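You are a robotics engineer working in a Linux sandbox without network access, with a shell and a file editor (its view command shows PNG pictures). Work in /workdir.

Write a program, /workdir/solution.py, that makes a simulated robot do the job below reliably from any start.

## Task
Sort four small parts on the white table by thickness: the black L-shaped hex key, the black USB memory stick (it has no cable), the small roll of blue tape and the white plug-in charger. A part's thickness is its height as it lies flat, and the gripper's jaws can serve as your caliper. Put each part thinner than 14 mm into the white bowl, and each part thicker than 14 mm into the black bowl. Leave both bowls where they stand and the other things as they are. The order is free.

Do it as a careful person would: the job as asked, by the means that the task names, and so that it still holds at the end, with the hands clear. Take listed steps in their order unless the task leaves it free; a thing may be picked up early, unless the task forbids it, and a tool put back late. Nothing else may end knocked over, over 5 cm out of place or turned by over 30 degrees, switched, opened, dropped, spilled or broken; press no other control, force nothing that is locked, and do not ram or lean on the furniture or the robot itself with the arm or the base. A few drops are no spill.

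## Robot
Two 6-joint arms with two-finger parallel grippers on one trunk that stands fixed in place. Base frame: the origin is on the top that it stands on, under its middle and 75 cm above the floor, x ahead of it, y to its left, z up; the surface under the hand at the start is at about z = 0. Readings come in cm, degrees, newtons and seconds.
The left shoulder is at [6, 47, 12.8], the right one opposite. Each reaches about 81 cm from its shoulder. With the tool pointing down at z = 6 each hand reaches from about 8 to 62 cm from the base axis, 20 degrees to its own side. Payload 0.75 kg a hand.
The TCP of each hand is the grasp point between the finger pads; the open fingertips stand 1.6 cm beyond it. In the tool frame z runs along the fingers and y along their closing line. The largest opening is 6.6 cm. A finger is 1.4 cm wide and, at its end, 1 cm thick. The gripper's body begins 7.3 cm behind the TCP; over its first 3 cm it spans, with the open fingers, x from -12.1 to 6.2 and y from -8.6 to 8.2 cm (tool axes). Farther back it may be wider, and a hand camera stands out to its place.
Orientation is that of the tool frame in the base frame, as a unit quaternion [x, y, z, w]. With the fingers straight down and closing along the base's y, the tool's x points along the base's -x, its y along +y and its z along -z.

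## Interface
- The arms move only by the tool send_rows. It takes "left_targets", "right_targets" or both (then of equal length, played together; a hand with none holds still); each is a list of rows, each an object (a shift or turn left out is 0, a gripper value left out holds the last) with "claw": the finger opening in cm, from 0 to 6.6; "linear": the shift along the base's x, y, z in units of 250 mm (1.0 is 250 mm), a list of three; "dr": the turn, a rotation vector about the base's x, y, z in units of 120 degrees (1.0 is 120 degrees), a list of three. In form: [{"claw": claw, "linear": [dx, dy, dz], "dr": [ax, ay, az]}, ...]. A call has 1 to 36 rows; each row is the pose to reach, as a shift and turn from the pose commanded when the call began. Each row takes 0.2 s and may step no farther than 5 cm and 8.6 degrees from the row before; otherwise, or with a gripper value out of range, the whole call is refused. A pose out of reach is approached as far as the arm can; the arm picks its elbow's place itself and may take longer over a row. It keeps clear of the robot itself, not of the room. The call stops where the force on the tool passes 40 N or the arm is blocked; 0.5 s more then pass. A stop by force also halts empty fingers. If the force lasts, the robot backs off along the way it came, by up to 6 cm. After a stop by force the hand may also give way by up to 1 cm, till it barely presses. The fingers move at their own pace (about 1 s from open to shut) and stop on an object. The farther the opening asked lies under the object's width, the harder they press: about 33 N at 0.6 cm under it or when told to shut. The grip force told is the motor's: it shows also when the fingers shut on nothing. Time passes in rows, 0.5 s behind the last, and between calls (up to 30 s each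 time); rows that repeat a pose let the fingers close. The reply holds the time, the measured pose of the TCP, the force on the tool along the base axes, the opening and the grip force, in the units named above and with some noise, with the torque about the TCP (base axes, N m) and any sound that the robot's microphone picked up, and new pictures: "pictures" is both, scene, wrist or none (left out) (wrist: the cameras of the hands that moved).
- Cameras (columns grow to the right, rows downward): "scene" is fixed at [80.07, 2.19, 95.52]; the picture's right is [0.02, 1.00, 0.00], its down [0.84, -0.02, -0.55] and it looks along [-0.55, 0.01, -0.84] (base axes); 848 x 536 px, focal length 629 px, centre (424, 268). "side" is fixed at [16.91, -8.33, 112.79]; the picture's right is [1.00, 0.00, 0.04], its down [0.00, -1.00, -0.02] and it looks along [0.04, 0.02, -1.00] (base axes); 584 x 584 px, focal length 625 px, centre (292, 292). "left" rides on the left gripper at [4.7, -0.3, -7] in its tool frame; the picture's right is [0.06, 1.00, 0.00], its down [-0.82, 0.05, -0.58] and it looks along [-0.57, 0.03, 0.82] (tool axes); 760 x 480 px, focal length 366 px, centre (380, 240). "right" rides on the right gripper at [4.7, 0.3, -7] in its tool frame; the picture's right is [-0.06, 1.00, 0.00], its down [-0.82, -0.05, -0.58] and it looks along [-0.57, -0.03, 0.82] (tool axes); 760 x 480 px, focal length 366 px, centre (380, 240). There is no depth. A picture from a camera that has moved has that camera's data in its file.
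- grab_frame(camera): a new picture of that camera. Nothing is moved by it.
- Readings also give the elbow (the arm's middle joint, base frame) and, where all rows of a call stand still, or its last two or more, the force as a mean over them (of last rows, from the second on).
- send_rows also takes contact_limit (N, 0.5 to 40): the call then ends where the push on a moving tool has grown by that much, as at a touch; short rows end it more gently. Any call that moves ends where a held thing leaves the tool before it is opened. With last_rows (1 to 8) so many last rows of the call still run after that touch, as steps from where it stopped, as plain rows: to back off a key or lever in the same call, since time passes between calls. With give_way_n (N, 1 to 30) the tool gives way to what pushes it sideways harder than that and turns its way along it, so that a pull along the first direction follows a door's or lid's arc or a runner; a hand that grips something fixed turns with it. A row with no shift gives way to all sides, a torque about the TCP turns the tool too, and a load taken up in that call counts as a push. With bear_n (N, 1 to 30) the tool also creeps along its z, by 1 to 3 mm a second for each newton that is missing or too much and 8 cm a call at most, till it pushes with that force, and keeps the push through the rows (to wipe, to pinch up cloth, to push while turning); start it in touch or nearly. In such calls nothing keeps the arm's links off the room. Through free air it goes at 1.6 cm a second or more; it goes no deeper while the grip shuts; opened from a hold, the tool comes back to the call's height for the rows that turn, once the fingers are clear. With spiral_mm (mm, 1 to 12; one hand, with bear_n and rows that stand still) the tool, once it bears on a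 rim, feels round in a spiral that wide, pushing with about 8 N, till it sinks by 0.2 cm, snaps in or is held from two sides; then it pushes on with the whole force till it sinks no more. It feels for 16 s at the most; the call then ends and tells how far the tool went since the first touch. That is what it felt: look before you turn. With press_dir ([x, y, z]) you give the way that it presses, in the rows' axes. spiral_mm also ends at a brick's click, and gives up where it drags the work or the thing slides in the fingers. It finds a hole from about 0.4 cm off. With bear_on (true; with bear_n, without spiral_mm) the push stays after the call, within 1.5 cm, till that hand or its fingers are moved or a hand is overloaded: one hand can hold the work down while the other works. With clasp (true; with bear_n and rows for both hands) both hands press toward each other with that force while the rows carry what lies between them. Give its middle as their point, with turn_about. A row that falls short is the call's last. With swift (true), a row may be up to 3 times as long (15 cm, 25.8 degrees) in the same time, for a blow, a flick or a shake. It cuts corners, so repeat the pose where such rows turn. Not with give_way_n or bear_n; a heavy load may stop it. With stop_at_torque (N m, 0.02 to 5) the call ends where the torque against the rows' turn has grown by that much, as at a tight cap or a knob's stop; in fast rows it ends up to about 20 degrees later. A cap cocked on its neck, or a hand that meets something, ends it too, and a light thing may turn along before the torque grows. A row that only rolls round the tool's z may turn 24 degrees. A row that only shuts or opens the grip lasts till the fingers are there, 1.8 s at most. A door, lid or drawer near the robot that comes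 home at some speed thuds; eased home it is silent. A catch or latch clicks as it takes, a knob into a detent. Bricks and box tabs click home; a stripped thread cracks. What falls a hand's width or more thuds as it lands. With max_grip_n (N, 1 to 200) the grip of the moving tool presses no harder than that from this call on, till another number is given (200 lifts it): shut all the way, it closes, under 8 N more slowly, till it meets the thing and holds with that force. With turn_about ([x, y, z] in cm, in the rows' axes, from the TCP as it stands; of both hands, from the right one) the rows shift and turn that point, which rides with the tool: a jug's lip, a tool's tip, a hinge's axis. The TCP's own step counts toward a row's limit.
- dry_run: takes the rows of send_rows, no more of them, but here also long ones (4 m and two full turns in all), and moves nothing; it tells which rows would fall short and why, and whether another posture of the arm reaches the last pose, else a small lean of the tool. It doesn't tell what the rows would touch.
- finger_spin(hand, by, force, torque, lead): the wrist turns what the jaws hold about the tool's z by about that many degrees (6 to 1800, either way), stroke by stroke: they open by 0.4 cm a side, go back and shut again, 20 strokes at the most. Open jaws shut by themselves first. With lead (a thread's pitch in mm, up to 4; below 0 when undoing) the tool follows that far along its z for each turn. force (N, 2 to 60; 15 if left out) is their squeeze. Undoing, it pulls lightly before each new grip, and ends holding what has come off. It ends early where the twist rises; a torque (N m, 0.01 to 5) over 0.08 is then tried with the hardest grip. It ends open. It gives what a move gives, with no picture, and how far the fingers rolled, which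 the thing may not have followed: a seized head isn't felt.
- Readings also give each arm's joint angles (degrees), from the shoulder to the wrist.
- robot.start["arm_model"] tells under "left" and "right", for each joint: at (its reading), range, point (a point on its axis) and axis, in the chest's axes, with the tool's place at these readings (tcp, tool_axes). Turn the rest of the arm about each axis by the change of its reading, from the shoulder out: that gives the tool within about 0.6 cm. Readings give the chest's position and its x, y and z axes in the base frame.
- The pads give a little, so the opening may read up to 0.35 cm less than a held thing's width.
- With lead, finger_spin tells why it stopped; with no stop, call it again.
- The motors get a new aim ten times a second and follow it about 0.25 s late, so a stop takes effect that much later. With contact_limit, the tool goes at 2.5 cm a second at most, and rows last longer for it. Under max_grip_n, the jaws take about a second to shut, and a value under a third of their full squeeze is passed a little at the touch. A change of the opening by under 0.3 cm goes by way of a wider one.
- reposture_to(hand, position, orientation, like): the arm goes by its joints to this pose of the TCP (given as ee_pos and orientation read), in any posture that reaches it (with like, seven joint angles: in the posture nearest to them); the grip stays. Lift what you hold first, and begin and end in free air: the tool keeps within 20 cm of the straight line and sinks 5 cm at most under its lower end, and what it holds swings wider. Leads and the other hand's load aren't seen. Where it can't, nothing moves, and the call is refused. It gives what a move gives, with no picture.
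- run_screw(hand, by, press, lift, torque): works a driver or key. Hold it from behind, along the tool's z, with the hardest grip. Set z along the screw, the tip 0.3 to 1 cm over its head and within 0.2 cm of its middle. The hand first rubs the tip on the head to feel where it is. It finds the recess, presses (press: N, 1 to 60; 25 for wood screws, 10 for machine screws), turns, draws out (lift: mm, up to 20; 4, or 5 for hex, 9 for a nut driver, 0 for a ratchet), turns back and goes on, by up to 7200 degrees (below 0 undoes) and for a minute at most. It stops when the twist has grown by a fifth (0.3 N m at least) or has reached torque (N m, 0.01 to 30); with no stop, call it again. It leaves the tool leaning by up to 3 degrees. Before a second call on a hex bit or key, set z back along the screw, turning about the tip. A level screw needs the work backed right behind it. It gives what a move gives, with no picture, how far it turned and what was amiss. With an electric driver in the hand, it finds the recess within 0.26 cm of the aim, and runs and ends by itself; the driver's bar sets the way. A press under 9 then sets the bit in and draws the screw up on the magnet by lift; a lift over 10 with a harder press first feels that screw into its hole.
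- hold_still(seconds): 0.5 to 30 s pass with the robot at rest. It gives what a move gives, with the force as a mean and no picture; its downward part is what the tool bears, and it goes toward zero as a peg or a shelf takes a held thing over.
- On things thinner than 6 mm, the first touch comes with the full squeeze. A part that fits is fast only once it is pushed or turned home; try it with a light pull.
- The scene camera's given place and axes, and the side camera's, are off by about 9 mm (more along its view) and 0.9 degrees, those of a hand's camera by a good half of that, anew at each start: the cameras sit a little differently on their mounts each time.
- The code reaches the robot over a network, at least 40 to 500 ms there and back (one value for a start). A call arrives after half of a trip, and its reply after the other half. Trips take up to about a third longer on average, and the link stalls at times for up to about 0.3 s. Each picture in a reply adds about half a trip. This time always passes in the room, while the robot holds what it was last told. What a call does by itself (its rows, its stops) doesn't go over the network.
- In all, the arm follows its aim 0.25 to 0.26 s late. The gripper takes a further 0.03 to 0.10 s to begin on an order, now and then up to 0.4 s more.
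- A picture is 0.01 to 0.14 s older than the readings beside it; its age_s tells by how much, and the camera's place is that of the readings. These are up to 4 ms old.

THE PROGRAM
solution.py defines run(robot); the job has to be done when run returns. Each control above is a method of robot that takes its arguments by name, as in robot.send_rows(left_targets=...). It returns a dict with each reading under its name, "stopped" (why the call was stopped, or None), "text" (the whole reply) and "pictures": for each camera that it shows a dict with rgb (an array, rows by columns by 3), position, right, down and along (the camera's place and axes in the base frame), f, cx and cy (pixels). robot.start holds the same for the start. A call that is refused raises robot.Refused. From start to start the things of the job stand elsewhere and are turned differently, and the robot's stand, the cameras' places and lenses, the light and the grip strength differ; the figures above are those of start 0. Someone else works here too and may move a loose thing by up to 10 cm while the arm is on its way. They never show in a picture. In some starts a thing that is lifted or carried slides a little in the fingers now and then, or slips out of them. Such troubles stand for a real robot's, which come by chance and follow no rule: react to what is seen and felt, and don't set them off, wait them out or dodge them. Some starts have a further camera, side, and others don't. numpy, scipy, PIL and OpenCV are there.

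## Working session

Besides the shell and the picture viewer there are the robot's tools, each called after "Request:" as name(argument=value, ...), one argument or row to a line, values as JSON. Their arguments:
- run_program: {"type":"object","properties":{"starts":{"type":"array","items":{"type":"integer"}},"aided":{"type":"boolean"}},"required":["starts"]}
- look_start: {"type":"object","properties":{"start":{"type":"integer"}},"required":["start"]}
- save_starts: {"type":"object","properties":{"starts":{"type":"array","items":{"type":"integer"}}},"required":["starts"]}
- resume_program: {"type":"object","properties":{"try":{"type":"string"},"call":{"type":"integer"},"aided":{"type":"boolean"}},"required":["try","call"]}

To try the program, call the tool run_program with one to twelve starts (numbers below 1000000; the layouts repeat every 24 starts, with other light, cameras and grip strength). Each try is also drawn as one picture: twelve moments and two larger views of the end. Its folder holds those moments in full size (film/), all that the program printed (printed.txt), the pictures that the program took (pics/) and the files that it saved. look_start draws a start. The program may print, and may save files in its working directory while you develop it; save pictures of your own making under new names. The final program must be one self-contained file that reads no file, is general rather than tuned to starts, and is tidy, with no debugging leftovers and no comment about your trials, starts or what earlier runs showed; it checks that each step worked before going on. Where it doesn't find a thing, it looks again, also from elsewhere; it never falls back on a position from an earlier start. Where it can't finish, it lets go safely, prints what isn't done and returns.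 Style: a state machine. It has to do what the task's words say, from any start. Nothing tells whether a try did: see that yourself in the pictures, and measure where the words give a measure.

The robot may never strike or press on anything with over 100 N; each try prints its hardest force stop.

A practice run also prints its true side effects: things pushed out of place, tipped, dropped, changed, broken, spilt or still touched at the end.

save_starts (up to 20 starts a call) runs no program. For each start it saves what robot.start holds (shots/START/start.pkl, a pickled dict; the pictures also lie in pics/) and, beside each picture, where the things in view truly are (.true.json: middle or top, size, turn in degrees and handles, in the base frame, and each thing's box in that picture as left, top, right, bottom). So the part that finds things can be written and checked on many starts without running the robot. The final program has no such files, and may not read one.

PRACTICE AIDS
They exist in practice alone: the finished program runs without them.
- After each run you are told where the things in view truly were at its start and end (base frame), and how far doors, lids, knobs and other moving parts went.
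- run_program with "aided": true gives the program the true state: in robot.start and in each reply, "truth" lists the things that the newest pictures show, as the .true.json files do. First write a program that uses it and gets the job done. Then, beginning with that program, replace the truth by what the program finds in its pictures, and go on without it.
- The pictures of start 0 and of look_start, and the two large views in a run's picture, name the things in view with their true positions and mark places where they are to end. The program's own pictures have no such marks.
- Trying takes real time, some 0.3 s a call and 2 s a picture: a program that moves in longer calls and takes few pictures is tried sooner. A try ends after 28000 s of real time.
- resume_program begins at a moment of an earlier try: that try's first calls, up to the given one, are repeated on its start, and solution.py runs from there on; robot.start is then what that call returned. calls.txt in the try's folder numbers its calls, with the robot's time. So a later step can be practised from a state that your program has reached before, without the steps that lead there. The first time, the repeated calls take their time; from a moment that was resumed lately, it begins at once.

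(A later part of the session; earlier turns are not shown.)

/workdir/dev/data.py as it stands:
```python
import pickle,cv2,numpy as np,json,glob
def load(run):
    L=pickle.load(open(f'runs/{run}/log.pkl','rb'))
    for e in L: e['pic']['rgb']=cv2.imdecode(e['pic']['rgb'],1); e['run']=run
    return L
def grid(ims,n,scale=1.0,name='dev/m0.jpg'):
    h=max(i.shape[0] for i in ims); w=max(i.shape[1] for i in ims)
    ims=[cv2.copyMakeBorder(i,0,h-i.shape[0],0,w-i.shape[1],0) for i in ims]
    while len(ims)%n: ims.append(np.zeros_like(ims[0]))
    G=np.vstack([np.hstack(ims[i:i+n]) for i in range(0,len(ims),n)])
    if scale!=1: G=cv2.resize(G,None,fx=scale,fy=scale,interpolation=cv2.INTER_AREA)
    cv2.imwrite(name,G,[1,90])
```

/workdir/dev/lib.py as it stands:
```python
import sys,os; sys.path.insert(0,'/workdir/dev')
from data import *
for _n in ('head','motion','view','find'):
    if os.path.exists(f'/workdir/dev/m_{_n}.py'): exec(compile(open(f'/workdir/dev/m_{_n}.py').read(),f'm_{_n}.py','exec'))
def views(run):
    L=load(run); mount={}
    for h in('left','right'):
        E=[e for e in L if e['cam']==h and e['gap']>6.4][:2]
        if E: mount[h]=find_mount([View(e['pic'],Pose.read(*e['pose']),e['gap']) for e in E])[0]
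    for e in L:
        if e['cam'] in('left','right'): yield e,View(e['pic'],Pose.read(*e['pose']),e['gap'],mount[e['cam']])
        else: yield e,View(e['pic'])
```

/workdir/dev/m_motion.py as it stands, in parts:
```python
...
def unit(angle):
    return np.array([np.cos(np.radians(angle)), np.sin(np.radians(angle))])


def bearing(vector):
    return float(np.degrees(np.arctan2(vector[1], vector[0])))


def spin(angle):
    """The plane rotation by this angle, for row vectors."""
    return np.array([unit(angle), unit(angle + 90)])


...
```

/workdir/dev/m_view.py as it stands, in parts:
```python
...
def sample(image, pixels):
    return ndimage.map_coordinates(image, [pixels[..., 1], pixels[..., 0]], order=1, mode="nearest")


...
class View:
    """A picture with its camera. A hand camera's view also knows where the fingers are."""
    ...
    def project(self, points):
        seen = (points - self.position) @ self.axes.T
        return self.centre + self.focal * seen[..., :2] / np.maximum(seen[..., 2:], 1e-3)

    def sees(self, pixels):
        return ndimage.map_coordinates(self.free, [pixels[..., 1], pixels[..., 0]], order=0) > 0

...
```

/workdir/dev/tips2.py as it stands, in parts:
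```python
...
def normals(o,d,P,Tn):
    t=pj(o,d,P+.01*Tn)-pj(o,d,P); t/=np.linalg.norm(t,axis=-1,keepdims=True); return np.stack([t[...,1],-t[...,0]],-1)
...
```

View /workdir/dev/m0.jpg

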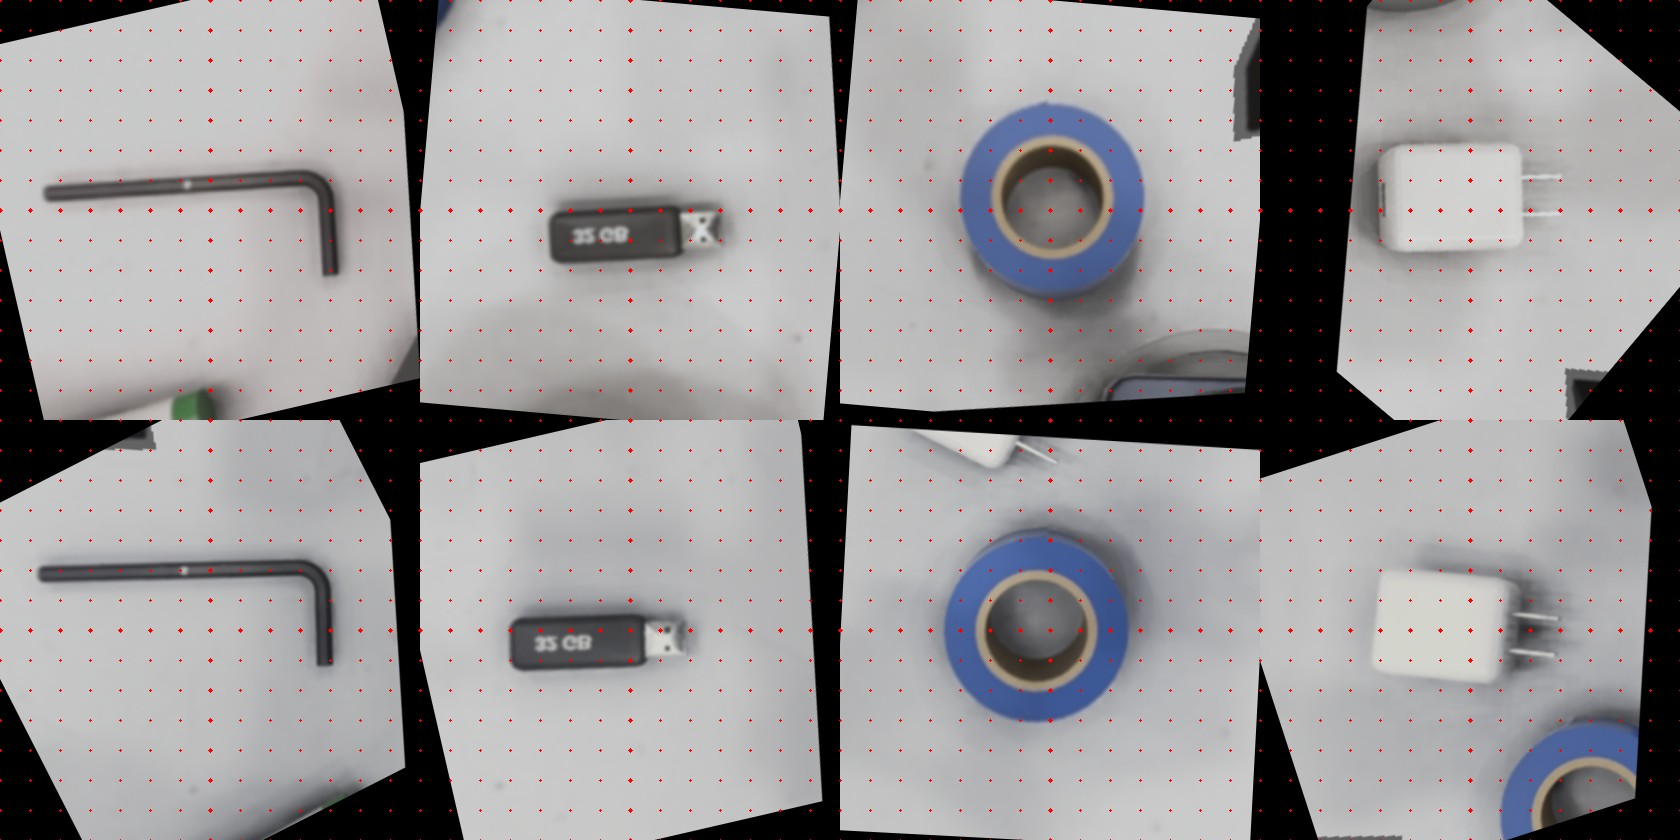

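```bash
cd /workdir; cat > dev/m_find.py <<'E'


# --------------------------------------------------------------------------------------
# Finding things by their outlines
# --------------------------------------------------------------------------------------

@dataclass
class Look:
    """How a thing looks when it lies one way, in its own frame.

    The outline runs round its top (upper) and its foot (lower); inward points to the side
    where the channel is higher. core holds points that have the thing's own colour.
    """
    channel: str
    upper: np.ndarray
    lower: np.ndarray
    inward: np.ndarray
    core: np.ndarray
    period: float

    @property
    def height(self):
        return float(self.upper[:, 2].max())

    @property
    def radius(self):
        return float(np.linalg.norm(self.upper[:, :2], axis=1).max())


def level(points, z):
    return np.column_stack([points, np.full(len(points), z)])


def circle(radius, count=48):
    return radius * unit(np.arange(count) * 360 / count).T


def trace(corners, spacing):
    """Points along a counter-clockwise chain of corners, with their inward normals."""
    points, inward = [], []
    for a, b in zip(corners, corners[1:]):
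        run = np.subtract(b, a)
        count = max(1, round(np.linalg.norm(run) / spacing))
        points += [a + run * (i + 0.5) / count for i in range(count)]
        inward += [unit(bearing(run) + 90)] * count
    return np.array(points), np.array(inward)


def block_look(channel, length, width, foot, top):
    x, y, cut = length / 2, width / 2, 0.12 * width
    points, inward = zip(*[trace(side, 0.3) for side in (
        [(-x + cut, -y), (x - cut, -y)], [(x, -y + cut), (x, y - cut)],
        [(x - cut, y), (-x + cut, y)], [(-x, y - cut), (-x, -y + cut)])])
    points = np.concatenate(points)
    return Look(channel, level(points, top), level(points, foot), np.concatenate(inward),
                level(points * 0.7, top), 180)


def key_look(side):
    """The hex key, its long leg along x and its short leg toward side * y."""
    points, inward = trace([(-4.75, 0.27), (-4.75, -0.27), (3.9, -0.27), (4.5, -0.02), (4.75, 0.6),
                            (4.75, 3.3), (4.2, 3.3), (4.2, 0.75), (3.75, 0.27), (-4.75, 0.27)], 0.4)
    points, inward = points * [1, side], inward * [1, side]
    outline = level(points, 0.25)
    return Look("dark", outline, outline, inward, level(points + 0.27 * inward, 0.25), 360)


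def tape_look():
    points = np.concatenate([circle(3.05, 40), circle(2.0, 20)])
    feet = np.concatenate([level(circle(3.05, 40), 0), level(circle(2.0, 20), 1.9)])
    return Look("blue", level(points, 1.9), feet, np.concatenate([circle(-1, 40), circle(1, 20)]),
                level(circle(2.5, 24), 1.9), 0)


def bowl_look(channel, foot, foot_z, rim, rim_z):
    return Look(channel, level(circle(rim), rim_z), level(circle(foot), foot_z), circle(-1),
                level(circle(0.8 * rim, 24), rim_z), 0)


LOOKS = {
    "hex key": [key_look(1), key_look(-1)],
    "USB stick": [block_look("dark", 4.45, 1.8, 0.2, 0.7)],
    "tape": [tape_look()],
    "charger": [block_look("white", 4.4, 3.5, 0.4, 2.2)],
    "white bowl": [bowl_look("white", 7.45, 6.7, 7.45, 6.7)],
    "black bowl": [bowl_look("dark", 5.5, 0.5, 8.5, 6.8)],
}
EDGE_STEP = {"dark": 0.35, "blue": 0.08, "white": 0.025}     # the contrast of a plain edge


@dataclass
class Sighting:
    look: Look
    place: np.ndarray
    yaw: float
    score: float = 0.0

    def point(self, own):
        return self.place + np.asarray(own) @ spin(self.yaw)


def lay_out(points, fits):
    """Own-frame points in the base frame, for each fit (x, y, yaw, size)."""
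    x, y, yaw, size = fits.T[:, :, None]
    cos, sin = size * np.cos(np.radians(yaw)), size * np.sin(np.radians(yaw))
    return np.stack([x + cos * points[:, 0] - sin * points[:, 1],
                     y + sin * points[:, 0] + cos * points[:, 1], 0 * x + points[:, 2]], axis=-1)


def edge_contrast(view, look, fits, width, shift=0.0):
    """The contrast across each point of the outline for each fit, and which points are in view."""
    image, inward = view.channels[look.channel], level(look.inward, 0)

    def across(outline):
        inner, outer = (view.project(lay_out(outline + (shift + w) * inward, fits))
                        for w in (width, -width))
        seen = view.sees(inner) & view.sees(outer)
        return np.where(seen, sample(image, inner) - sample(image, outer), 0), seen

    contrast, seen = across(look.upper)
    if look.lower is not look.upper:
        upper = lay_out(look.upper, fits)
        facing = np.sum((lay_out(look.upper + inward, fits) - upper) * (view.position - upper), axis=-1) < 0
        contrast = np.where(facing, np.maximum(contrast, across(look.lower)[0]), contrast)
    return contrast / EDGE_STEP[look.channel], seen


def colour_share(view, look, fit):
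    """The share of the thing's top that has the right colour."""
    pixels = view.project(lay_out(look.core, fit[None])[0])
    pixels = pixels[view.sees(pixels)]
    if not len(pixels):
        return 0.0
    colour = np.stack([sample(view.colour[..., i], pixels) for i in range(3)], axis=1)
    low, high = colour.min(axis=1), colour.max(axis=1)
    if look.channel == "dark":
        return float(np.mean((high < 0.68) & (high - low < 0.12)))
    if look.channel == "white":
        return float(np.mean((low > 0.6) & (high - low < 0.12)))
    return float(np.mean(sample(view.channels["blue"], pixels) > 0.17))


def propose(view, look, centre, reach, count):
    """Rough fits: where the edges in a plan view run as the outline does."""
    scale = 3.0 if look.radius > 7 else 5.0 if view.hand is None else 7.0
    margin = int(np.ceil(look.radius * scale)) + 1
    corner, size = centre - reach - margin / scale, 2 * (reach + margin / scale) * np.ones(2)
    z = (look.height + look.lower[:, 2].min()) / 2 if look.height < 1 else look.height
    plan = view.plan(view.channels[look.channel], corner, size, z, 2 * scale)
    plan = cv2.GaussianBlur(plan, (0, 0), 1.6)[::2, ::2]
    free = cv2.erode(view.plan(view.free, corner, size, z, 2 * scale), np.ones((9, 9)))[::2, ::2] > 0.99
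    slopes = np.gradient(plan)[::-1] * free.astype(np.float32)
    slopes /= np.sqrt((slopes ** 2).sum(axis=0) + (0.3 * EDGE_STEP[look.channel]) ** 2)
    best, best_yaw = np.full(plan.shape, -1.0), np.zeros(plan.shape)
    for yaw in np.arange(0, look.period or 1, 30 / look.radius):
        kernel = np.zeros((2 * margin + 1, 2 * margin + 1, 2), np.float32)
        columns, rows = np.round(look.upper[:, :2] @ spin(yaw) * scale).astype(int).T + margin
        np.add.at(kernel, (rows, columns), look.inward @ spin(yaw))
        match = sum(cv2.filter2D(slopes[i], -1, kernel[..., i], borderType=cv2.BORDER_CONSTANT)
                    for i in range(2)) / len(rows)
        best_yaw[match > best] = yaw
        best = np.maximum(best, match)
    peaks = (best == ndimage.maximum_filter(best, int(1.6 * scale))) & (best > 0.15)
    rows, columns = np.nonzero(peaks[margin:-margin, margin:-margin])
    rows, columns = rows + margin, columns + margin
    fits = np.column_stack([corner + np.column_stack([columns, rows]) / scale,
                            best_yaw[rows, columns], np.ones(len(rows))])
    ranked = (fit for fit in fits[np.argsort(-best[rows, columns])] if colour_share(view, look, fit) > 0.4)
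    return list(itertools.islice(ranked, count))


def refine(view, look, fit):
    """Fits the outline closely and rates it from 0 to 1."""
    pixel = np.linalg.norm(np.r_[fit[:2], look.height] - view.position) / view.focal
    steps = (-2, -1, 0, 1, 2)
    grid = np.array(list(itertools.product(steps, steps, steps if look.period else [0],
                                           [0] if view.hand is None else (-1, 0, 1))))
    for step in np.array([0.25, 0.12, 0.06, 0.03]) * (2 if look.radius > 7 else 1):
        fits = fit + grid * [step, step, np.degrees(step / look.radius), 0.16 * step]
        contrast, _ = edge_contrast(view, look, fits, max(step, 1.4 * pixel, 0.08))
        fit = fits[np.argmax(np.tanh(contrast / 2.5).sum(axis=1))]
    width = max(1.4 * pixel, 0.12)
    slack = 0.05 * look.radius if view.hand is not None else 0.02 * look.radius
    tries = [edge_contrast(view, look, fit[None], width, shift) for shift in np.linspace(-slack, slack, 5)]
    found = np.clip(np.max([contrast[0] for contrast, _ in tries], axis=0), 0, 1)
    seen = tries[2][1][0]
    score = found[seen].sum() / max(seen.sum(), (0.45 if look.radius > 7 else 0.7) * len(seen))
    sighting = Sighting(look, fit[:2], float(fit[2]), float(score * min(1, colour_share(view, look, fit) / 0.75)))
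    sighting.dbg = (round(float(seen.mean()), 2), round(float(fit[3]), 3))
    return sighting


def search(view, looks, centre, reach, count=6):
    """Sightings within reach of centre (along x and y), the best first."""
    sightings = [refine(view, look, fit) for look in looks
                 for fit in propose(view, look, np.asarray(centre, float), np.asarray(reach, float), count)]
    return sorted(sightings, key=lambda sighting: -sighting.score)
E
cat > dev/ev_fixed.py <<'E'
from lib import *
import time
N={'hex key':'hex key','USB stick':'usb stick','tape':'insulating tape','charger':'usb charger','white bowl':'cereal bowl','black bowl':'takeout bowl'}
def tpos(n,t):
    c=np.array(t['centre'][:2]); off={'hex key':[0,-1.5],'USB stick':[-.65,0],'charger':[-.75,0]}.get(n,[0,0])
    return c+np.array(off)@spin(t['yaw'])
if __name__=='__main__':
  res={n:[] for n in N}; t0=time.time()
  kinds=sys.argv[3].split(',') if len(sys.argv)>3 else list(N)
  for s in range(int(sys.argv[1]),int(sys.argv[2])):
    st=pickle.load(open(f'shots/{s}/start.pkl','rb'))
    T={t['name']:t for c in('scene','side') for t in json.load(open(f'shots/{s}/pics/000_{c}.true.json'))['things']}
    for c in('scene','side'):
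        v=View(st['pictures'][c])
        for n in kinds:
            S=search(v,LOOKS[n],(29,-2),(35,48))
            p=tpos(n,T[N[n]]); good=[x for x in S if np.linalg.norm(x.place-p)<5]; bad=[x for x in S if np.linalg.norm(x.place-p)>=5]
            res[n].append((s,c,good[0].score if good else 0,bad[0].score if bad else 0,np.linalg.norm(good[0].place-p) if good else 0,bad[0].place.round() if bad else None))
  print(time.time()-t0)
  for n in kinds:
    r=res[n]; g=np.array([x[2] for x in r]); b=np.array([x[3] for x in r]); e=np.array([x[4] for x in r])
    print(n,'true',np.percentile(g,[0,10,25,50]).round(2),'false',np.percentile(b,[50,75,90,100]).round(2),'err',np.percentile(e,[50,90,100]).round(1))
    print('   ',[(x[0],x[1],round(x[2],2),round(x[3],2),x[5].tolist() if x[5] is not None else None) for x in r if x[2]<x[3]+.05 or x[2]<.6])
E
python3 dev/ev_fixed.py 0 40
```

```text
Still running in the background as job /tmp/bash_jobs.1000/65163f1a7dca (pid 1777).
```

```bash
cd /workdir; cat /tmp/bash_jobs.1000/65163f1a7dca/stdout | head -150; cat /tmp/bash_jobs.1000/65163f1a7dca/stderr | tail; ls dev runs
```

```text
586.8424150943756
hex key true [0.49 0.9  1.   1.  ] false [0.77 0.8  0.84 0.99] err [1.1 2.5 4.5]
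    [(4, 'scene', 0.85, 0.84, [10.0, -50.0]), (14, 'scene', 0.81, 0.81, [12.0, -50.0]), (14, 'side', 0.86, 0.83, [-3.0, -48.0]), (27, 'scene', 0.49, 0.99, [14.0, -21.0])]
USB stick true [0.   0.98 1.   1.  ] false [0.87 0.9  0.93 0.98] err [1.  2.5 4.9]
    [(5, 'scene', 1.0, 0.97, [18.0, 24.0]), (6, 'side', 1.0, 0.98, [16.0, -33.0]), (31, 'scene', 1.0, 0.96, [51.0, 37.0]), (35, 'scene', 0.95, 0.93, [58.0, 16.0]), (35, 'side', 1.0, 0.97, [38.0, -41.0]), (36, 'side', 1.0, 0.95, [44.0, 1.0]), (37, 'scene', 0, 0.92, [45.0, 11.0])]
tape true [0.67 1.   1.   1.  ] false [0.   0.   0.   0.17] err [1.1 2.5 3.8]
    []
charger true [0.51 1.   1.   1.  ] false [0.91 0.95 0.98 1.  ] err [1.1 3.  4.4]
    [(1, 'side', 1.0, 0.98, [48.0, -35.0]), (2, 'side', 1.0, 0.96, [53.0, -14.0]), (5, 'scene', 1.0, 0.97, [62.0, -25.0]), (6, 'side', 1.0, 0.99, [26.0, 18.0]), (10, 'side', 1.0, 0.98, [45.0, -49.0]), (11, 'scene', 1.0, 0.95, [10.0, 28.0]), (12, 'scene', 1.0, 1.0, [50.0, 6.0]), (14, 'scene', 0.79, 0.79, [23.0, -50.0]), (15, 'side', 1.0, 1.0, [32.0, 12.0]), (16, 'side', 1.0, 0.95, [43.0, -17.0]), (17, 'scene', 0.92, 0.96, [47.0, -25.0]), (19, 'scene', 0.96, 0.91, [36.0, 17.0]), (19, 'side', 1.0, 1.0, [41.0, -32.0]), (20, 'scene', 1.0, 0.99, [43.0, -5.0]), (25, 'side', 0.51, 0.95, [43.0, -16.0]), (26, 'side', 1.0, 0.97, [39.0, 34.0]), (27, 'scene', 1.0, 0.97, [63.0, -26.0]), (28, 'scene', 1.0, 0.95, [3.0, -2.0]), (29, 'scene', 0.94, 0.93, [53.0, -20.0]), (33, 'scene', 1.0, 1.0, [48.0, 16.0]), (34, 'scene', 1.0, 0.95, [5.0, -2.0]), (35, 'scene', 0.79, 0.91, [41.0, -11.0]), (36, 'side', 1.0, 0.96, [41.0, -37.0]), (37, 'side', 1.0, 1.0, [22.0, 25.0]), (39, 'scene', 1.0, 0.96, [36.0, 26.0])]
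white bowl true [0. 0. 0. 0.] false [0.64 0.68 0.8  1.  ] err [0.  1.4 4.6]
    [(0, 'scene', 0, 0.66, [48.0, -16.0]), (1, 'scene', 0, 0.61, [44.0, 24.0]), (2, 'scene', 0, 0.65, [17.0, -4.0]), (2, 'side', 0, 0.65, [31.0, 24.0]), (4, 'scene', 0, 0.9, [54.0, -44.0]), (5, 'scene', 0, 0.63, [47.0, -4.0]), (6, 'scene', 0, 0.72, [-4.0, 28.0]), (6, 'side', 0.92, 1.0, [64.0, -37.0]), (7, 'scene', 0, 0.63, [35.0, -30.0]), (7, 'side', 0, 0.53, [36.0, -48.0]), (8, 'scene', 0, 0.56, [30.0, -0.0]), (8, 'side', 0, 0.6, [40.0, -29.0]), (9, 'scene', 0, 0.68, [33.0, -3.0]), (10, 'side', 0, 0.63, [-1.0, -34.0]), (11, 'scene', 0, 0.51, [39.0, 7.0]), (11, 'side', 0, 0.66, [39.0, 11.0]), (12, 'side', 0, 1.0, [63.0, -39.0]), (13, 'side', 0, 0.54, [1.0, 30.0]), (14, 'scene', 0, 0.69, [-1.0, 27.0]), (15, 'scene', 0, 0.62, [12.0, 7.0]), (15, 'side', 0, 0.82, [63.0, -30.0]), (16, 'side', 0, 0.7, [19.0, 38.0]), (17, 'side', 0, 0.59, [0.0, 12.0]), (18, 'scene', 0, 0.58, [43.0, -13.0]), (18, 'side', 0, 0.63, [46.0, -37.0]), (19, 'scene', 0, 0.68, [28.0, 17.0]), (19, 'side', 0, 0.65, [28.0, 23.0]), (20, 'scene', 0, 0.7, [11.0, 7.0]), (20, 'side', 0, 0.72, [39.0, 29.0]), (23, 'scene', 0, 0.63, [58.0, 24.0]), (24, 'scene', 0, 0.66, [48.0, -16.0]), (24, 'side', 0, 0.58, [46.0, -18.0]), (25, 'scene', 0, 0.61, [9.0, 13.0]), (25, 'side', 0, 0.55, [2.0, 31.0]), (26, 'scene', 0, 0.68, [15.0, -1.0]), (26, 'side', 0, 0.67, [34.0, 21.0]), (27, 'side', 0, 0.64, [18.0, -29.0]), (28, 'scene', 0, 0.62, [34.0, -9.0]), (28, 'side', 0, 0.58, [18.0, -46.0]), (29, 'scene', 0, 0.66, [19.0, -34.0]), (30, 'scene', 0, 0.58, [38.0, 7.0]), (31, 'scene', 0, 0.98, [55.0, -41.0]), (31, 'side', 0, 0.6, [17.0, -6.0]), (32, 'side', 0, 0.64, [1.0, -10.0]), (33, 'scene', 0, 0.7, [6.0, 4.0]), (33, 'side', 0, 1.0, [58.0, -42.0]), (34,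 'scene', 0, 0.54, [27.0, -48.0]), (34, 'side', 0, 0.67, [55.0, -39.0]), (35, 'scene', 0, 0.68, [34.0, 12.0]), (35, 'side', 0, 0.92, [62.0, -37.0]), (36, 'side', 0, 0.91, [63.0, -35.0]), (37, 'scene', 0, 0.72, [23.0, 13.0]), (37, 'side', 0, 0.64, [3.0, 29.0]), (38, 'side', 0, 0.58, [34.0, -38.0])]
black bowl true [0.57 0.79 0.88 0.94] false [0.56 0.63 0.67 0.73] err [1.3 3.1 4.6]
    [(1, 'side', 0.6, 0.65, [18.0, 42.0]), (12, 'side', 0.64, 0.72, [7.0, -42.0]), (31, 'side', 0.57, 0.63, [8.0, -47.0]), (36, 'side', 0.68, 0.63, [47.0, -45.0])]
dev:
base.py
collect.py
data.py
ev_fixed.py
geo.py
lib.py
m0.jpg
m1.jpg
m2.jpg
m3.jpg
m_find.py
m_head.py
m_motion.py
m_view.py
mont.py
mont2.py
ov.py
sat.py
tab.py
tips.py
tips2.py

runs:
003_start0
004_start3
005_start30
005_start33
005_start4
005_start5
006_start30
006_start4
```

```bash
cd /workdir; cat dev/m_head.py dev/m_motion.py
```

```text
import itertools
from dataclasses import dataclass, field

import cv2
import numpy as np
from scipy import ndimage, optimize
from scipy.spatial.transform import Rotation


# --------------------------------------------------------------------------------------
# Poses and the room that the hand needs (cm and degrees, base frame unless noted)
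# --------------------------------------------------------------------------------------

FINGERS_DOWN = Rotation.from_quat([0, 1, 0, 0])
MAX_GAP = 6.6
TIP = 1.6           # the fingertips, beyond the TCP
WRIST = 20.0        # the wrist's centre, behind the TCP
REACH = 59.0        # shoulder to wrist, with the elbow still bent
MAX_ROLL = 160.0    # the wrist's turn against the arm's heading


def wrap(angle):
    return (angle + 180.0) % 360.0 - 180.0


def unit(angle):
    return np.array([np.cos(np.radians(angle)), np.sin(np.radians(angle))])


def bearing(vector):
    return float(np.degrees(np.arctan2(vector[1], vector[0])))


def spin(angle):
    """The plane rotation by this angle, for row vectors."""
    return np.array([unit(angle), unit(angle + 90)])


@dataclass
class Pose:
    """A TCP pose. The hand camera faces along yaw; the fingertips lean toward lean."""
    place: np.ndarray
    yaw: float
    lean: np.ndarray = field(default_factory=lambda: np.zeros(2))

    def __post_init__(self):
        self.place = np.array(self.place, float)
        self.turn = (Rotation.from_rotvec([self.lean[1], -self.lean[0], 0], degrees=True)
                     * Rotation.from_rotvec([0, 0, self.yaw], degrees=True) * FINGERS_DOWN)
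        self.axes = self.turn.as_matrix()

    @staticmethod
    def read(place, quaternion):
        turn = Rotation.from_quat(quaternion)
        fingers = turn.apply([0, 0, 1])
        lean = np.degrees(np.arccos(np.clip(-fingers[2], -1, 1))) * unit(bearing(fingers))
        upright = Rotation.from_rotvec([-lean[1], lean[0], 0], degrees=True) * turn
        return Pose(place, bearing(upright.apply([-1, 0, 0])), lean)

    def point(self, in_tool):
        return self.place + np.asarray(in_tool) @ self.axes.T

    def shifted(self, by):
        return Pose(self.place + by, self.yaw, self.lean)

    def raised(self, by):
        return self.shifted([0, 0, by])

    def tip_height(self, gap):
        """The height of the lowest corner of the fingertips."""
        corners = [(x, y, TIP) for x in (-0.4, 0.4) for y in (-gap / 2, gap / 2)]
        return float(self.point(corners)[:, 2].min())


def hand_points(gap):
    """Points on the skin of the fingers, the rail, the camera mounts and the wrist (tool frame)."""
    points = []
    for z, width, thickness in ((TIP, 0.5, 0.3), (0, 0.8, 1.0), (-2.5, 1.4, 1.8), (-5, 2.0, 2.6)):
        points += [(x, side * (gap / 2 + y), z)
                   for x in (-width, width) for side in (-1, 1) for y in (0, thickness)]
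    points += itertools.product((-3, 0, 3), (-8.6, -6, -3, 0, 3, 6, 8.6), (-7.5, -10.3))
    points += itertools.product((-12.1, -9, -6), (-3, 0, 3), (-8.5, -12))
    points += itertools.product((4.6, 6.2), (-1.2, 1.2), (-7, -9))
    points += itertools.product((-3, 3), (-3, 3), (-14, -20))
    return np.array(points, float)


@dataclass
class Post:
    """An upright round obstacle; its radius runs from foot to top."""
    centre: np.ndarray
    foot: float
    top: float
    height: float
    hollow: bool = False

    def distance(self, points):
        radial = np.linalg.norm(points[..., :2] - self.centre, axis=-1)
        wall = np.array([self.top - self.foot, self.height])
        offset = np.stack([radial - self.foot, points[..., 2]], axis=-1)
        along = np.clip(offset @ wall / (wall @ wall), 0, 1)
        to_wall = np.linalg.norm(offset - along[..., None] * wall, axis=-1)
        if self.hollow:
            return to_wall
        inside = offset[..., 0] < wall[0] * np.clip(points[..., 2] / self.height, 0, 1)
        return np.where(inside, np.maximum(points[..., 2] - self.height, -to_wall), to_wall)


@dataclass
class Rod:
    """An obstacle round a line segment."""
    start: np.ndarray
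    end: np.ndarray
    radius: float

    def distance(self, points):
        line = self.end - self.start
        along = np.clip((points - self.start) @ line / (line @ line), 0, 1)
        return np.linalg.norm(points - self.start - along[..., None] * line, axis=-1) - self.radius


def robot_body(shoulders):
    """The robot's fixed parts: the mast with its foot, and the arms' bases."""
    body = [Post(np.zeros(2), 4.9, 4.9, 4.5), Post(np.zeros(2), 4.2, 2.2, 10.5),
            Rod(np.array([0, 0, 8.0]), np.array([-17, 0, 60.0]), 1.8)]
    for shoulder in shoulders:
        body += [Post(shoulder[:2], 10.3, 10.3, 1.0), Post(shoulder[:2], 7.0, 7.0, 9.0),
                 Post(shoulder[:2], 7.0, 4.0, 17.0)]
    return body


def clearance(poses, points, obstacles):
    """The least distance from these tool-frame points to any obstacle, over all the poses."""
    cloud = np.concatenate([pose.point(points) for pose in poses])
    return min((float(obstacle.distance(cloud).min()) for obstacle in obstacles), default=99.0)


# --------------------------------------------------------------------------------------
# One arm
# --------------------------------------------------------------------------------------

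class Blocked(Exception):
    """A move was stopped or refused."""


class Arm:
    def __init__(self, robot, name):
        self.robot, self.name = robot, name
        start = robot.start
        self.shoulder = np.add(start["arm_model"][name]["point"][1], start["chest position"])
        self.reply = start
        self.aim = self.pose

    @property
    def pose(self):
        return Pose.read(self.reply[self.name + "_ee_pos"], self.reply[self.name + "_orientation"])

    @property
    def gap(self):
        return self.reply[self.name + "_finger_gap"]

    @property
    def upward_force(self):
        return self.reply.get(self.name + "_mean force", self.reply[self.name + "_force"])[2]

    def heading(self, place):
        return bearing(place[:2] - self.shoulder[:2])

    def roll(self, pose):
        return wrap(pose.yaw - self.heading(pose.place))

    def stretch(self, pose):
        return float(np.linalg.norm(pose.point([0, 0, -WRIST]) - self.shoulder))

    def between(self, a, b, step):
        """Evenly spaced poses after a up to b, swinging round the shoulder."""
        def polar(pose):
            radius = np.linalg.norm(pose.place[:2] - self.shoulder[:2])
            return np.r_[radius, self.heading(pose.place), pose.place[2], self.roll(pose), pose.lean]

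        first, change = polar(a), polar(b) - polar(a)
        arc = np.radians(change[1]) * max(first[0], first[0] + change[0])
        length = np.linalg.norm([change[0], arc, change[2]])
        turn = abs(change[1] + change[3]) + np.linalg.norm(change[4:])
        count = int(np.ceil(max(length / step, turn / 8.0, 1)))
        poses = []
        for share in np.arange(1, count + 1) / count:
            radius, heading, z, roll, *lean = first + share * change
            place = np.r_[self.shoulder[:2] + radius * unit(heading), z]
            poses.append(Pose(place, heading + roll, np.array(lean)))
        return poses

    def path(self, waypoints, step=4.0):
        corners = [self.aim, *waypoints]
        return [pose for a, b in zip(corners, corners[1:]) for pose in self.between(a, b, step)]

    def rows(self, poses):
        return [{"linear": ((pose.place - self.aim.place) / 25).tolist(),
                 "dr": ((pose.turn * self.aim.turn.inv()).as_rotvec(degrees=True) / 120).tolist()}
                for pose in poses]

    def send(self, poses, gap=None, **options):
        """Plays the poses; returns why the robot stopped short, or None."""
        for first in range(0, len(poses), 21):
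            batch = poses[first:first + 21]
            rows = self.rows(batch)
            if gap is not None:
                rows = [dict(row, claw=float(np.clip(gap, 0, MAX_GAP))) for row in rows]
            try:
                self.reply = self.robot.send_rows(**{self.name + "_targets": rows}, **options)
            except self.robot.Refused as refusal:
                raise Blocked(str(refusal)) from refusal
            if self.reply["stopped"]:
                self.aim = self.pose
                return self.reply["stopped"]
            self.aim = batch[-1]
        return None

    def move(self, *waypoints, gap=None, step=4.0, **options):
        poses = self.path(waypoints, step)
        stopped = self.send(poses + poses[-1:], gap, **options)
        if stopped:
            raise Blocked(stopped)

    def nudge(self, target, **options):
        """Moves by the difference between the target and the measured pose."""
        now = self.pose
        self.move(Pose(self.aim.place + target.place - now.place,
                       self.aim.yaw + wrap(target.yaw - now.yaw),
                       self.aim.lean + target.lean - now.lean), **options)

    def can_reach(self, waypoints):
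        """Asks the robot whether it can run through these poses without meeting itself."""
        poses = self.path(waypoints, step=12.0)
        poses = poses[::-1][::len(poses) // 36 + 1][::-1]
        try:
            reply = self.robot.dry_run(**{self.name + "_targets": self.rows(poses)})
        except self.robot.Refused:
            return False
        return "fall short" not in reply["text"]
```

```bash
cd /workdir; cat dev/m_view.py dev/m_find.py
```

```text
# --------------------------------------------------------------------------------------
# Pictures
# --------------------------------------------------------------------------------------

def sample(image, pixels):
    return ndimage.map_coordinates(image, [pixels[..., 1], pixels[..., 0]], order=1, mode="nearest")


def finger_edge(side, gap):
    """The corners of one finger's outline as the hand camera sees it (tool frame)."""
    corners = np.array([[1.28, 1.42, -1.0], [0.77, 0.2, 1.62], [0.77, 0, 1.62],
                        [-0.21, 0, 1.62], [-1.19, 0.27, -1.0]])
    corners[:, 1] = side * (corners[:, 1] + gap / 2)
    return corners


class View:
    """A picture with its camera. A hand camera's view also knows where the fingers are."""

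    def __init__(self, picture, hand=None, gap=MAX_GAP, mount=(0, 0, 0)):
        self.hand, self.gap = hand, gap
        self.axes = np.array([picture["right"], picture["down"], picture["along"]], float)
        self.position = np.array(picture["position"], float)
        self.focal = picture["f"]
        self.centre = np.array([picture["cx"], picture["cy"]]) - 0.5
        rgb = cv2.GaussianBlur(np.asarray(picture["rgb"], np.float32), (0, 0), 0.8)
        self.free = np.ones(rgb.shape[:2], np.float32)
        if hand is not None:
            self.position += hand.axes @ mount
            self.cover_fingers()
        grey = rgb.mean(axis=2)
        low, high = np.percentile(grey[self.free > 0], [70, 90])
        table = np.median(rgb[(grey >= low) & (grey <= high) & (self.free > 0)], axis=0)
        self.colour = rgb / np.maximum(table, 1)
        red, _, blue = np.moveaxis(self.colour, 2, 0)
        self.channels = {"dark": -np.log(self.colour.max(axis=2) + 0.05),
                         "white": np.log(self.colour.min(axis=2) + 0.05),
                         "blue": np.clip((blue - red) / (blue + red + 0.1), 0, 0.4)}

    def project(self, points):
        seen = (points - self.position) @ self.axes.T
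        return self.centre + self.focal * seen[..., :2] / np.maximum(seen[..., 2:], 1e-3)

    def sees(self, pixels):
        return ndimage.map_coordinates(self.free, [pixels[..., 1], pixels[..., 0]], order=0) > 0

    def cover_fingers(self):
        for side in (-1, 1):
            _, _, near, far, root = self.project(self.hand.point(finger_edge(side, self.gap)))
            outward = np.array([side, 0])
            corners = [near + 900 * outward + [0, 130], near - 5 * outward - [0, 5],
                       far - 5 * outward, far + 9 * (root - far) - 5 * outward, [380 + 2000 * side, 2000]]
            cv2.fillPoly(self.free, [np.round(corners).astype(np.int32)], 0)

    def plan(self, image, corner, size, height, scale):
        """The image as seen from above on a level plane; rows run along y, columns along x."""
        camera = np.array([[self.focal, 0, self.centre[0]], [0, self.focal, self.centre[1]], [0, 0, 1]])
        plane = np.column_stack([[1 / scale, 0, 0], [0, 1 / scale, 0],
                                 np.r_[corner, height] - self.position])
        shape = tuple(int(n) for n in np.multiply(size, scale))
        warped = cv2.warpPerspective(image, camera @ self.axes @ plane, shape,
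                                     flags=cv2.INTER_LINEAR | cv2.WARP_INVERSE_MAP)
        a, b, c = self.axes[2] @ plane
        warped[a * np.arange(shape[0]) + b * np.arange(shape[1])[:, None] + c < 1] = 0
        return warped


def find_mount(views):
    """How far a hand camera sits off its given place (tool frame), from the fingers' outline.

    Returns the offset and the share of the outline that was found there.
    """
    def contrast(view, offsets, width):
        points, runs = [], []
        for side in (-1, 1):
            corners = finger_edge(side, view.gap)
            for first in (0, 2, 3):
                run = corners[first + 1] - corners[first]
                points += [corners[first] + share * run for share in np.linspace(0.05, 0.95, 9)]
                runs += [-side * run] * 9
        points = np.array(points) - offsets[:, None]
        pixels = view.project(view.hand.point(points))
        run = view.project(view.hand.point(points + 0.01 * np.array(runs))) - pixels
        out = width * run[..., ::-1] * [1, -1] / np.linalg.norm(run, axis=-1, keepdims=True)
        dark = view.channels["dark"]
        return np.tanh((sample(dark, pixels - out) - sample(dark, pixels + out)) / 0.7).mean(axis=1)

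    best = np.zeros(3)
    for span, count, width in ((1.8, 19, 6.0), (0.25, 9, 3.0), (0.08, 7, 1.5)):
        offsets = best + np.array(list(itertools.product(np.linspace(-span, span, count), repeat=3)))
        scores = np.mean([contrast(view, offsets, width) for view in views], axis=0)
        best = offsets[np.argmax(scores)]
    return best, float(scores.max())


# --------------------------------------------------------------------------------------
# Finding things by their outlines
# --------------------------------------------------------------------------------------

@dataclass
class Look:
    """How a thing looks when it lies one way, in its own frame.

    The outline runs round its top (upper) and its foot (lower); inward points to the side
    where the channel is higher. core holds points that have the thing's own colour.
    """
    channel: str
    upper: np.ndarray
    lower: np.ndarray
    inward: np.ndarray
    core: np.ndarray
    period: float

    @property
    def height(self):
        return float(self.upper[:, 2].max())

    @property
    def radius(self):
        return float(np.linalg.norm(self.upper[:, :2], axis=1).max())


def level(points, z):
    return np.column_stack([points, np.full(len(points), z)])


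def circle(radius, count=48):
    return radius * unit(np.arange(count) * 360 / count).T


def trace(corners, spacing):
    """Points along a counter-clockwise chain of corners, with their inward normals."""
    points, inward = [], []
    for a, b in zip(corners, corners[1:]):
        run = np.subtract(b, a)
        count = max(1, round(np.linalg.norm(run) / spacing))
        points += [a + run * (i + 0.5) / count for i in range(count)]
        inward += [unit(bearing(run) + 90)] * count
    return np.array(points), np.array(inward)


def block_look(channel, length, width, foot, top):
    x, y, cut = length / 2, width / 2, 0.12 * width
    points, inward = zip(*[trace(side, 0.3) for side in (
        [(-x + cut, -y), (x - cut, -y)], [(x, -y + cut), (x, y - cut)],
        [(x - cut, y), (-x + cut, y)], [(-x, y - cut), (-x, -y + cut)])])
    points = np.concatenate(points)
    return Look(channel, level(points, top), level(points, foot), np.concatenate(inward),
                level(points * 0.7, top), 180)


def key_look(side):
    """The hex key, its long leg along x and its short leg toward side * y."""
    points, inward = trace([(-4.75, 0.27), (-4.75, -0.27), (3.9, -0.27), (4.5, -0.02), (4.75, 0.6),
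                            (4.75, 3.3), (4.2, 3.3), (4.2, 0.75), (3.75, 0.27), (-4.75, 0.27)], 0.4)
    points, inward = points * [1, side], inward * [1, side]
    outline = level(points, 0.25)
    return Look("dark", outline, outline, inward, level(points + 0.27 * inward, 0.25), 360)


def tape_look():
    points = np.concatenate([circle(3.05, 40), circle(2.0, 20)])
    feet = np.concatenate([level(circle(3.05, 40), 0), level(circle(2.0, 20), 1.9)])
    return Look("blue", level(points, 1.9), feet, np.concatenate([circle(-1, 40), circle(1, 20)]),
                level(circle(2.5, 24), 1.9), 0)


def bowl_look(channel, foot, foot_z, rim, rim_z):
    return Look(channel, level(circle(rim), rim_z), level(circle(foot), foot_z), circle(-1),
                level(circle(0.8 * rim, 24), rim_z), 0)


LOOKS = {
    "hex key": [key_look(1), key_look(-1)],
    "USB stick": [block_look("dark", 4.45, 1.8, 0.2, 0.7)],
    "tape": [tape_look()],
    "charger": [block_look("white", 4.4, 3.5, 0.4, 2.2)],
    "white bowl": [bowl_look("white", 7.45, 6.7, 7.45, 6.7)],
    "black bowl": [bowl_look("dark", 5.5, 0.5, 8.5, 6.8)],
}
EDGE_STEP = {"dark": 0.35, "blue": 0.08, "white": 0.025}     # the contrast of a plain edge


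@dataclass
class Sighting:
    look: Look
    place: np.ndarray
    yaw: float
    score: float = 0.0

    def point(self, own):
        return self.place + np.asarray(own) @ spin(self.yaw)


def lay_out(points, fits):
    """Own-frame points in the base frame, for each fit (x, y, yaw, size)."""
    x, y, yaw, size = fits.T[:, :, None]
    cos, sin = size * np.cos(np.radians(yaw)), size * np.sin(np.radians(yaw))
    return np.stack([x + cos * points[:, 0] - sin * points[:, 1],
                     y + sin * points[:, 0] + cos * points[:, 1], 0 * x + points[:, 2]], axis=-1)


def edge_contrast(view, look, fits, width, shift=0.0):
    """The contrast across each point of the outline for each fit, and which points are in view."""
    image, inward = view.channels[look.channel], level(look.inward, 0)

    def across(outline):
        inner, outer = (view.project(lay_out(outline + (shift + w) * inward, fits))
                        for w in (width, -width))
        seen = view.sees(inner) & view.sees(outer)
        return np.where(seen, sample(image, inner) - sample(image, outer), 0), seen

    contrast, seen = across(look.upper)
    if look.lower is not look.upper:
        upper = lay_out(look.upper, fits)
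        facing = np.sum((lay_out(look.upper + inward, fits) - upper) * (view.position - upper), axis=-1) < 0
        contrast = np.where(facing, np.maximum(contrast, across(look.lower)[0]), contrast)
    return contrast / EDGE_STEP[look.channel], seen


def colour_share(view, look, fit):
    """The share of the thing's top that has the right colour."""
    pixels = view.project(lay_out(look.core, fit[None])[0])
    pixels = pixels[view.sees(pixels)]
    if not len(pixels):
        return 0.0
    colour = np.stack([sample(view.colour[..., i], pixels) for i in range(3)], axis=1)
    low, high = colour.min(axis=1), colour.max(axis=1)
    if look.channel == "dark":
        return float(np.mean((high < 0.68) & (high - low < 0.12)))
    if look.channel == "white":
        return float(np.mean((low > 0.6) & (high - low < 0.12)))
    return float(np.mean(sample(view.channels["blue"], pixels) > 0.17))


def propose(view, look, centre, reach, count):
    """Rough fits: where the edges in a plan view run as the outline does."""
    scale = 3.0 if look.radius > 7 else 5.0 if view.hand is None else 7.0
    margin = int(np.ceil(look.radius * scale)) + 1
    corner, size = centre - reach - margin / scale, 2 * (reach + margin / scale) * np.ones(2)
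    z = (look.height + look.lower[:, 2].min()) / 2 if look.height < 1 else look.height
    plan = view.plan(view.channels[look.channel], corner, size, z, 2 * scale)
    plan = cv2.GaussianBlur(plan, (0, 0), 1.6)[::2, ::2]
    free = cv2.erode(view.plan(view.free, corner, size, z, 2 * scale), np.ones((9, 9)))[::2, ::2] > 0.99
    slopes = np.gradient(plan)[::-1] * free.astype(np.float32)
    slopes /= np.sqrt((slopes ** 2).sum(axis=0) + (0.3 * EDGE_STEP[look.channel]) ** 2)
    best, best_yaw = np.full(plan.shape, -1.0), np.zeros(plan.shape)
    for yaw in np.arange(0, look.period or 1, 30 / look.radius):
        kernel = np.zeros((2 * margin + 1, 2 * margin + 1, 2), np.float32)
        columns, rows = np.round(look.upper[:, :2] @ spin(yaw) * scale).astype(int).T + margin
        np.add.at(kernel, (rows, columns), look.inward @ spin(yaw))
        match = sum(cv2.filter2D(slopes[i], -1, kernel[..., i], borderType=cv2.BORDER_CONSTANT)
                    for i in range(2)) / len(rows)
        best_yaw[match > best] = yaw
        best = np.maximum(best, match)
    peaks = (best == ndimage.maximum_filter(best, int(1.6 * scale))) & (best > 0.15)
    rows, columns = np.nonzero(peaks[margin:-margin, margin:-margin])
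    rows, columns = rows + margin, columns + margin
    fits = np.column_stack([corner + np.column_stack([columns, rows]) / scale,
                            best_yaw[rows, columns], np.ones(len(rows))])
    ranked = (fit for fit in fits[np.argsort(-best[rows, columns])] if colour_share(view, look, fit) > 0.4)
    return list(itertools.islice(ranked, count))


def refine(view, look, fit):
    """Fits the outline closely and rates it from 0 to 1."""
    pixel = np.linalg.norm(np.r_[fit[:2], look.height] - view.position) / view.focal
    steps = (-2, -1, 0, 1, 2)
    grid = np.array(list(itertools.product(steps, steps, steps if look.period else [0],
                                           [0] if view.hand is None else (-1, 0, 1))))
    for step in np.array([0.25, 0.12, 0.06, 0.03]) * (2 if look.radius > 7 else 1):
        fits = fit + grid * [step, step, np.degrees(step / look.radius), 0.16 * step]
        contrast, _ = edge_contrast(view, look, fits, max(step, 1.4 * pixel, 0.08))
        fit = fits[np.argmax(np.tanh(contrast / 2.5).sum(axis=1))]
    width = max(1.4 * pixel, 0.12)
    slack = 0.05 * look.radius if view.hand is not None else 0.02 * look.radius
    tries = [edge_contrast(view, look, fit[None], width, shift) for shift in np.linspace(-slack, slack, 5)]
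    found = np.clip(np.max([contrast[0] for contrast, _ in tries], axis=0), 0, 1)
    seen = tries[2][1][0]
    score = found[seen].sum() / max(seen.sum(), (0.45 if look.radius > 7 else 0.7) * len(seen))
    sighting = Sighting(look, fit[:2], float(fit[2]), float(score * min(1, colour_share(view, look, fit) / 0.75)))
    sighting.dbg = (round(float(seen.mean()), 2), round(float(fit[3]), 3))
    return sighting


def search(view, looks, centre, reach, count=6):
    """Sightings within reach of centre (along x and y), the best first."""
    sightings = [refine(view, look, fit) for look in looks
                 for fit in propose(view, look, np.asarray(centre, float), np.asarray(reach, float), count)]
    return sorted(sightings, key=lambda sighting: -sighting.score)
```

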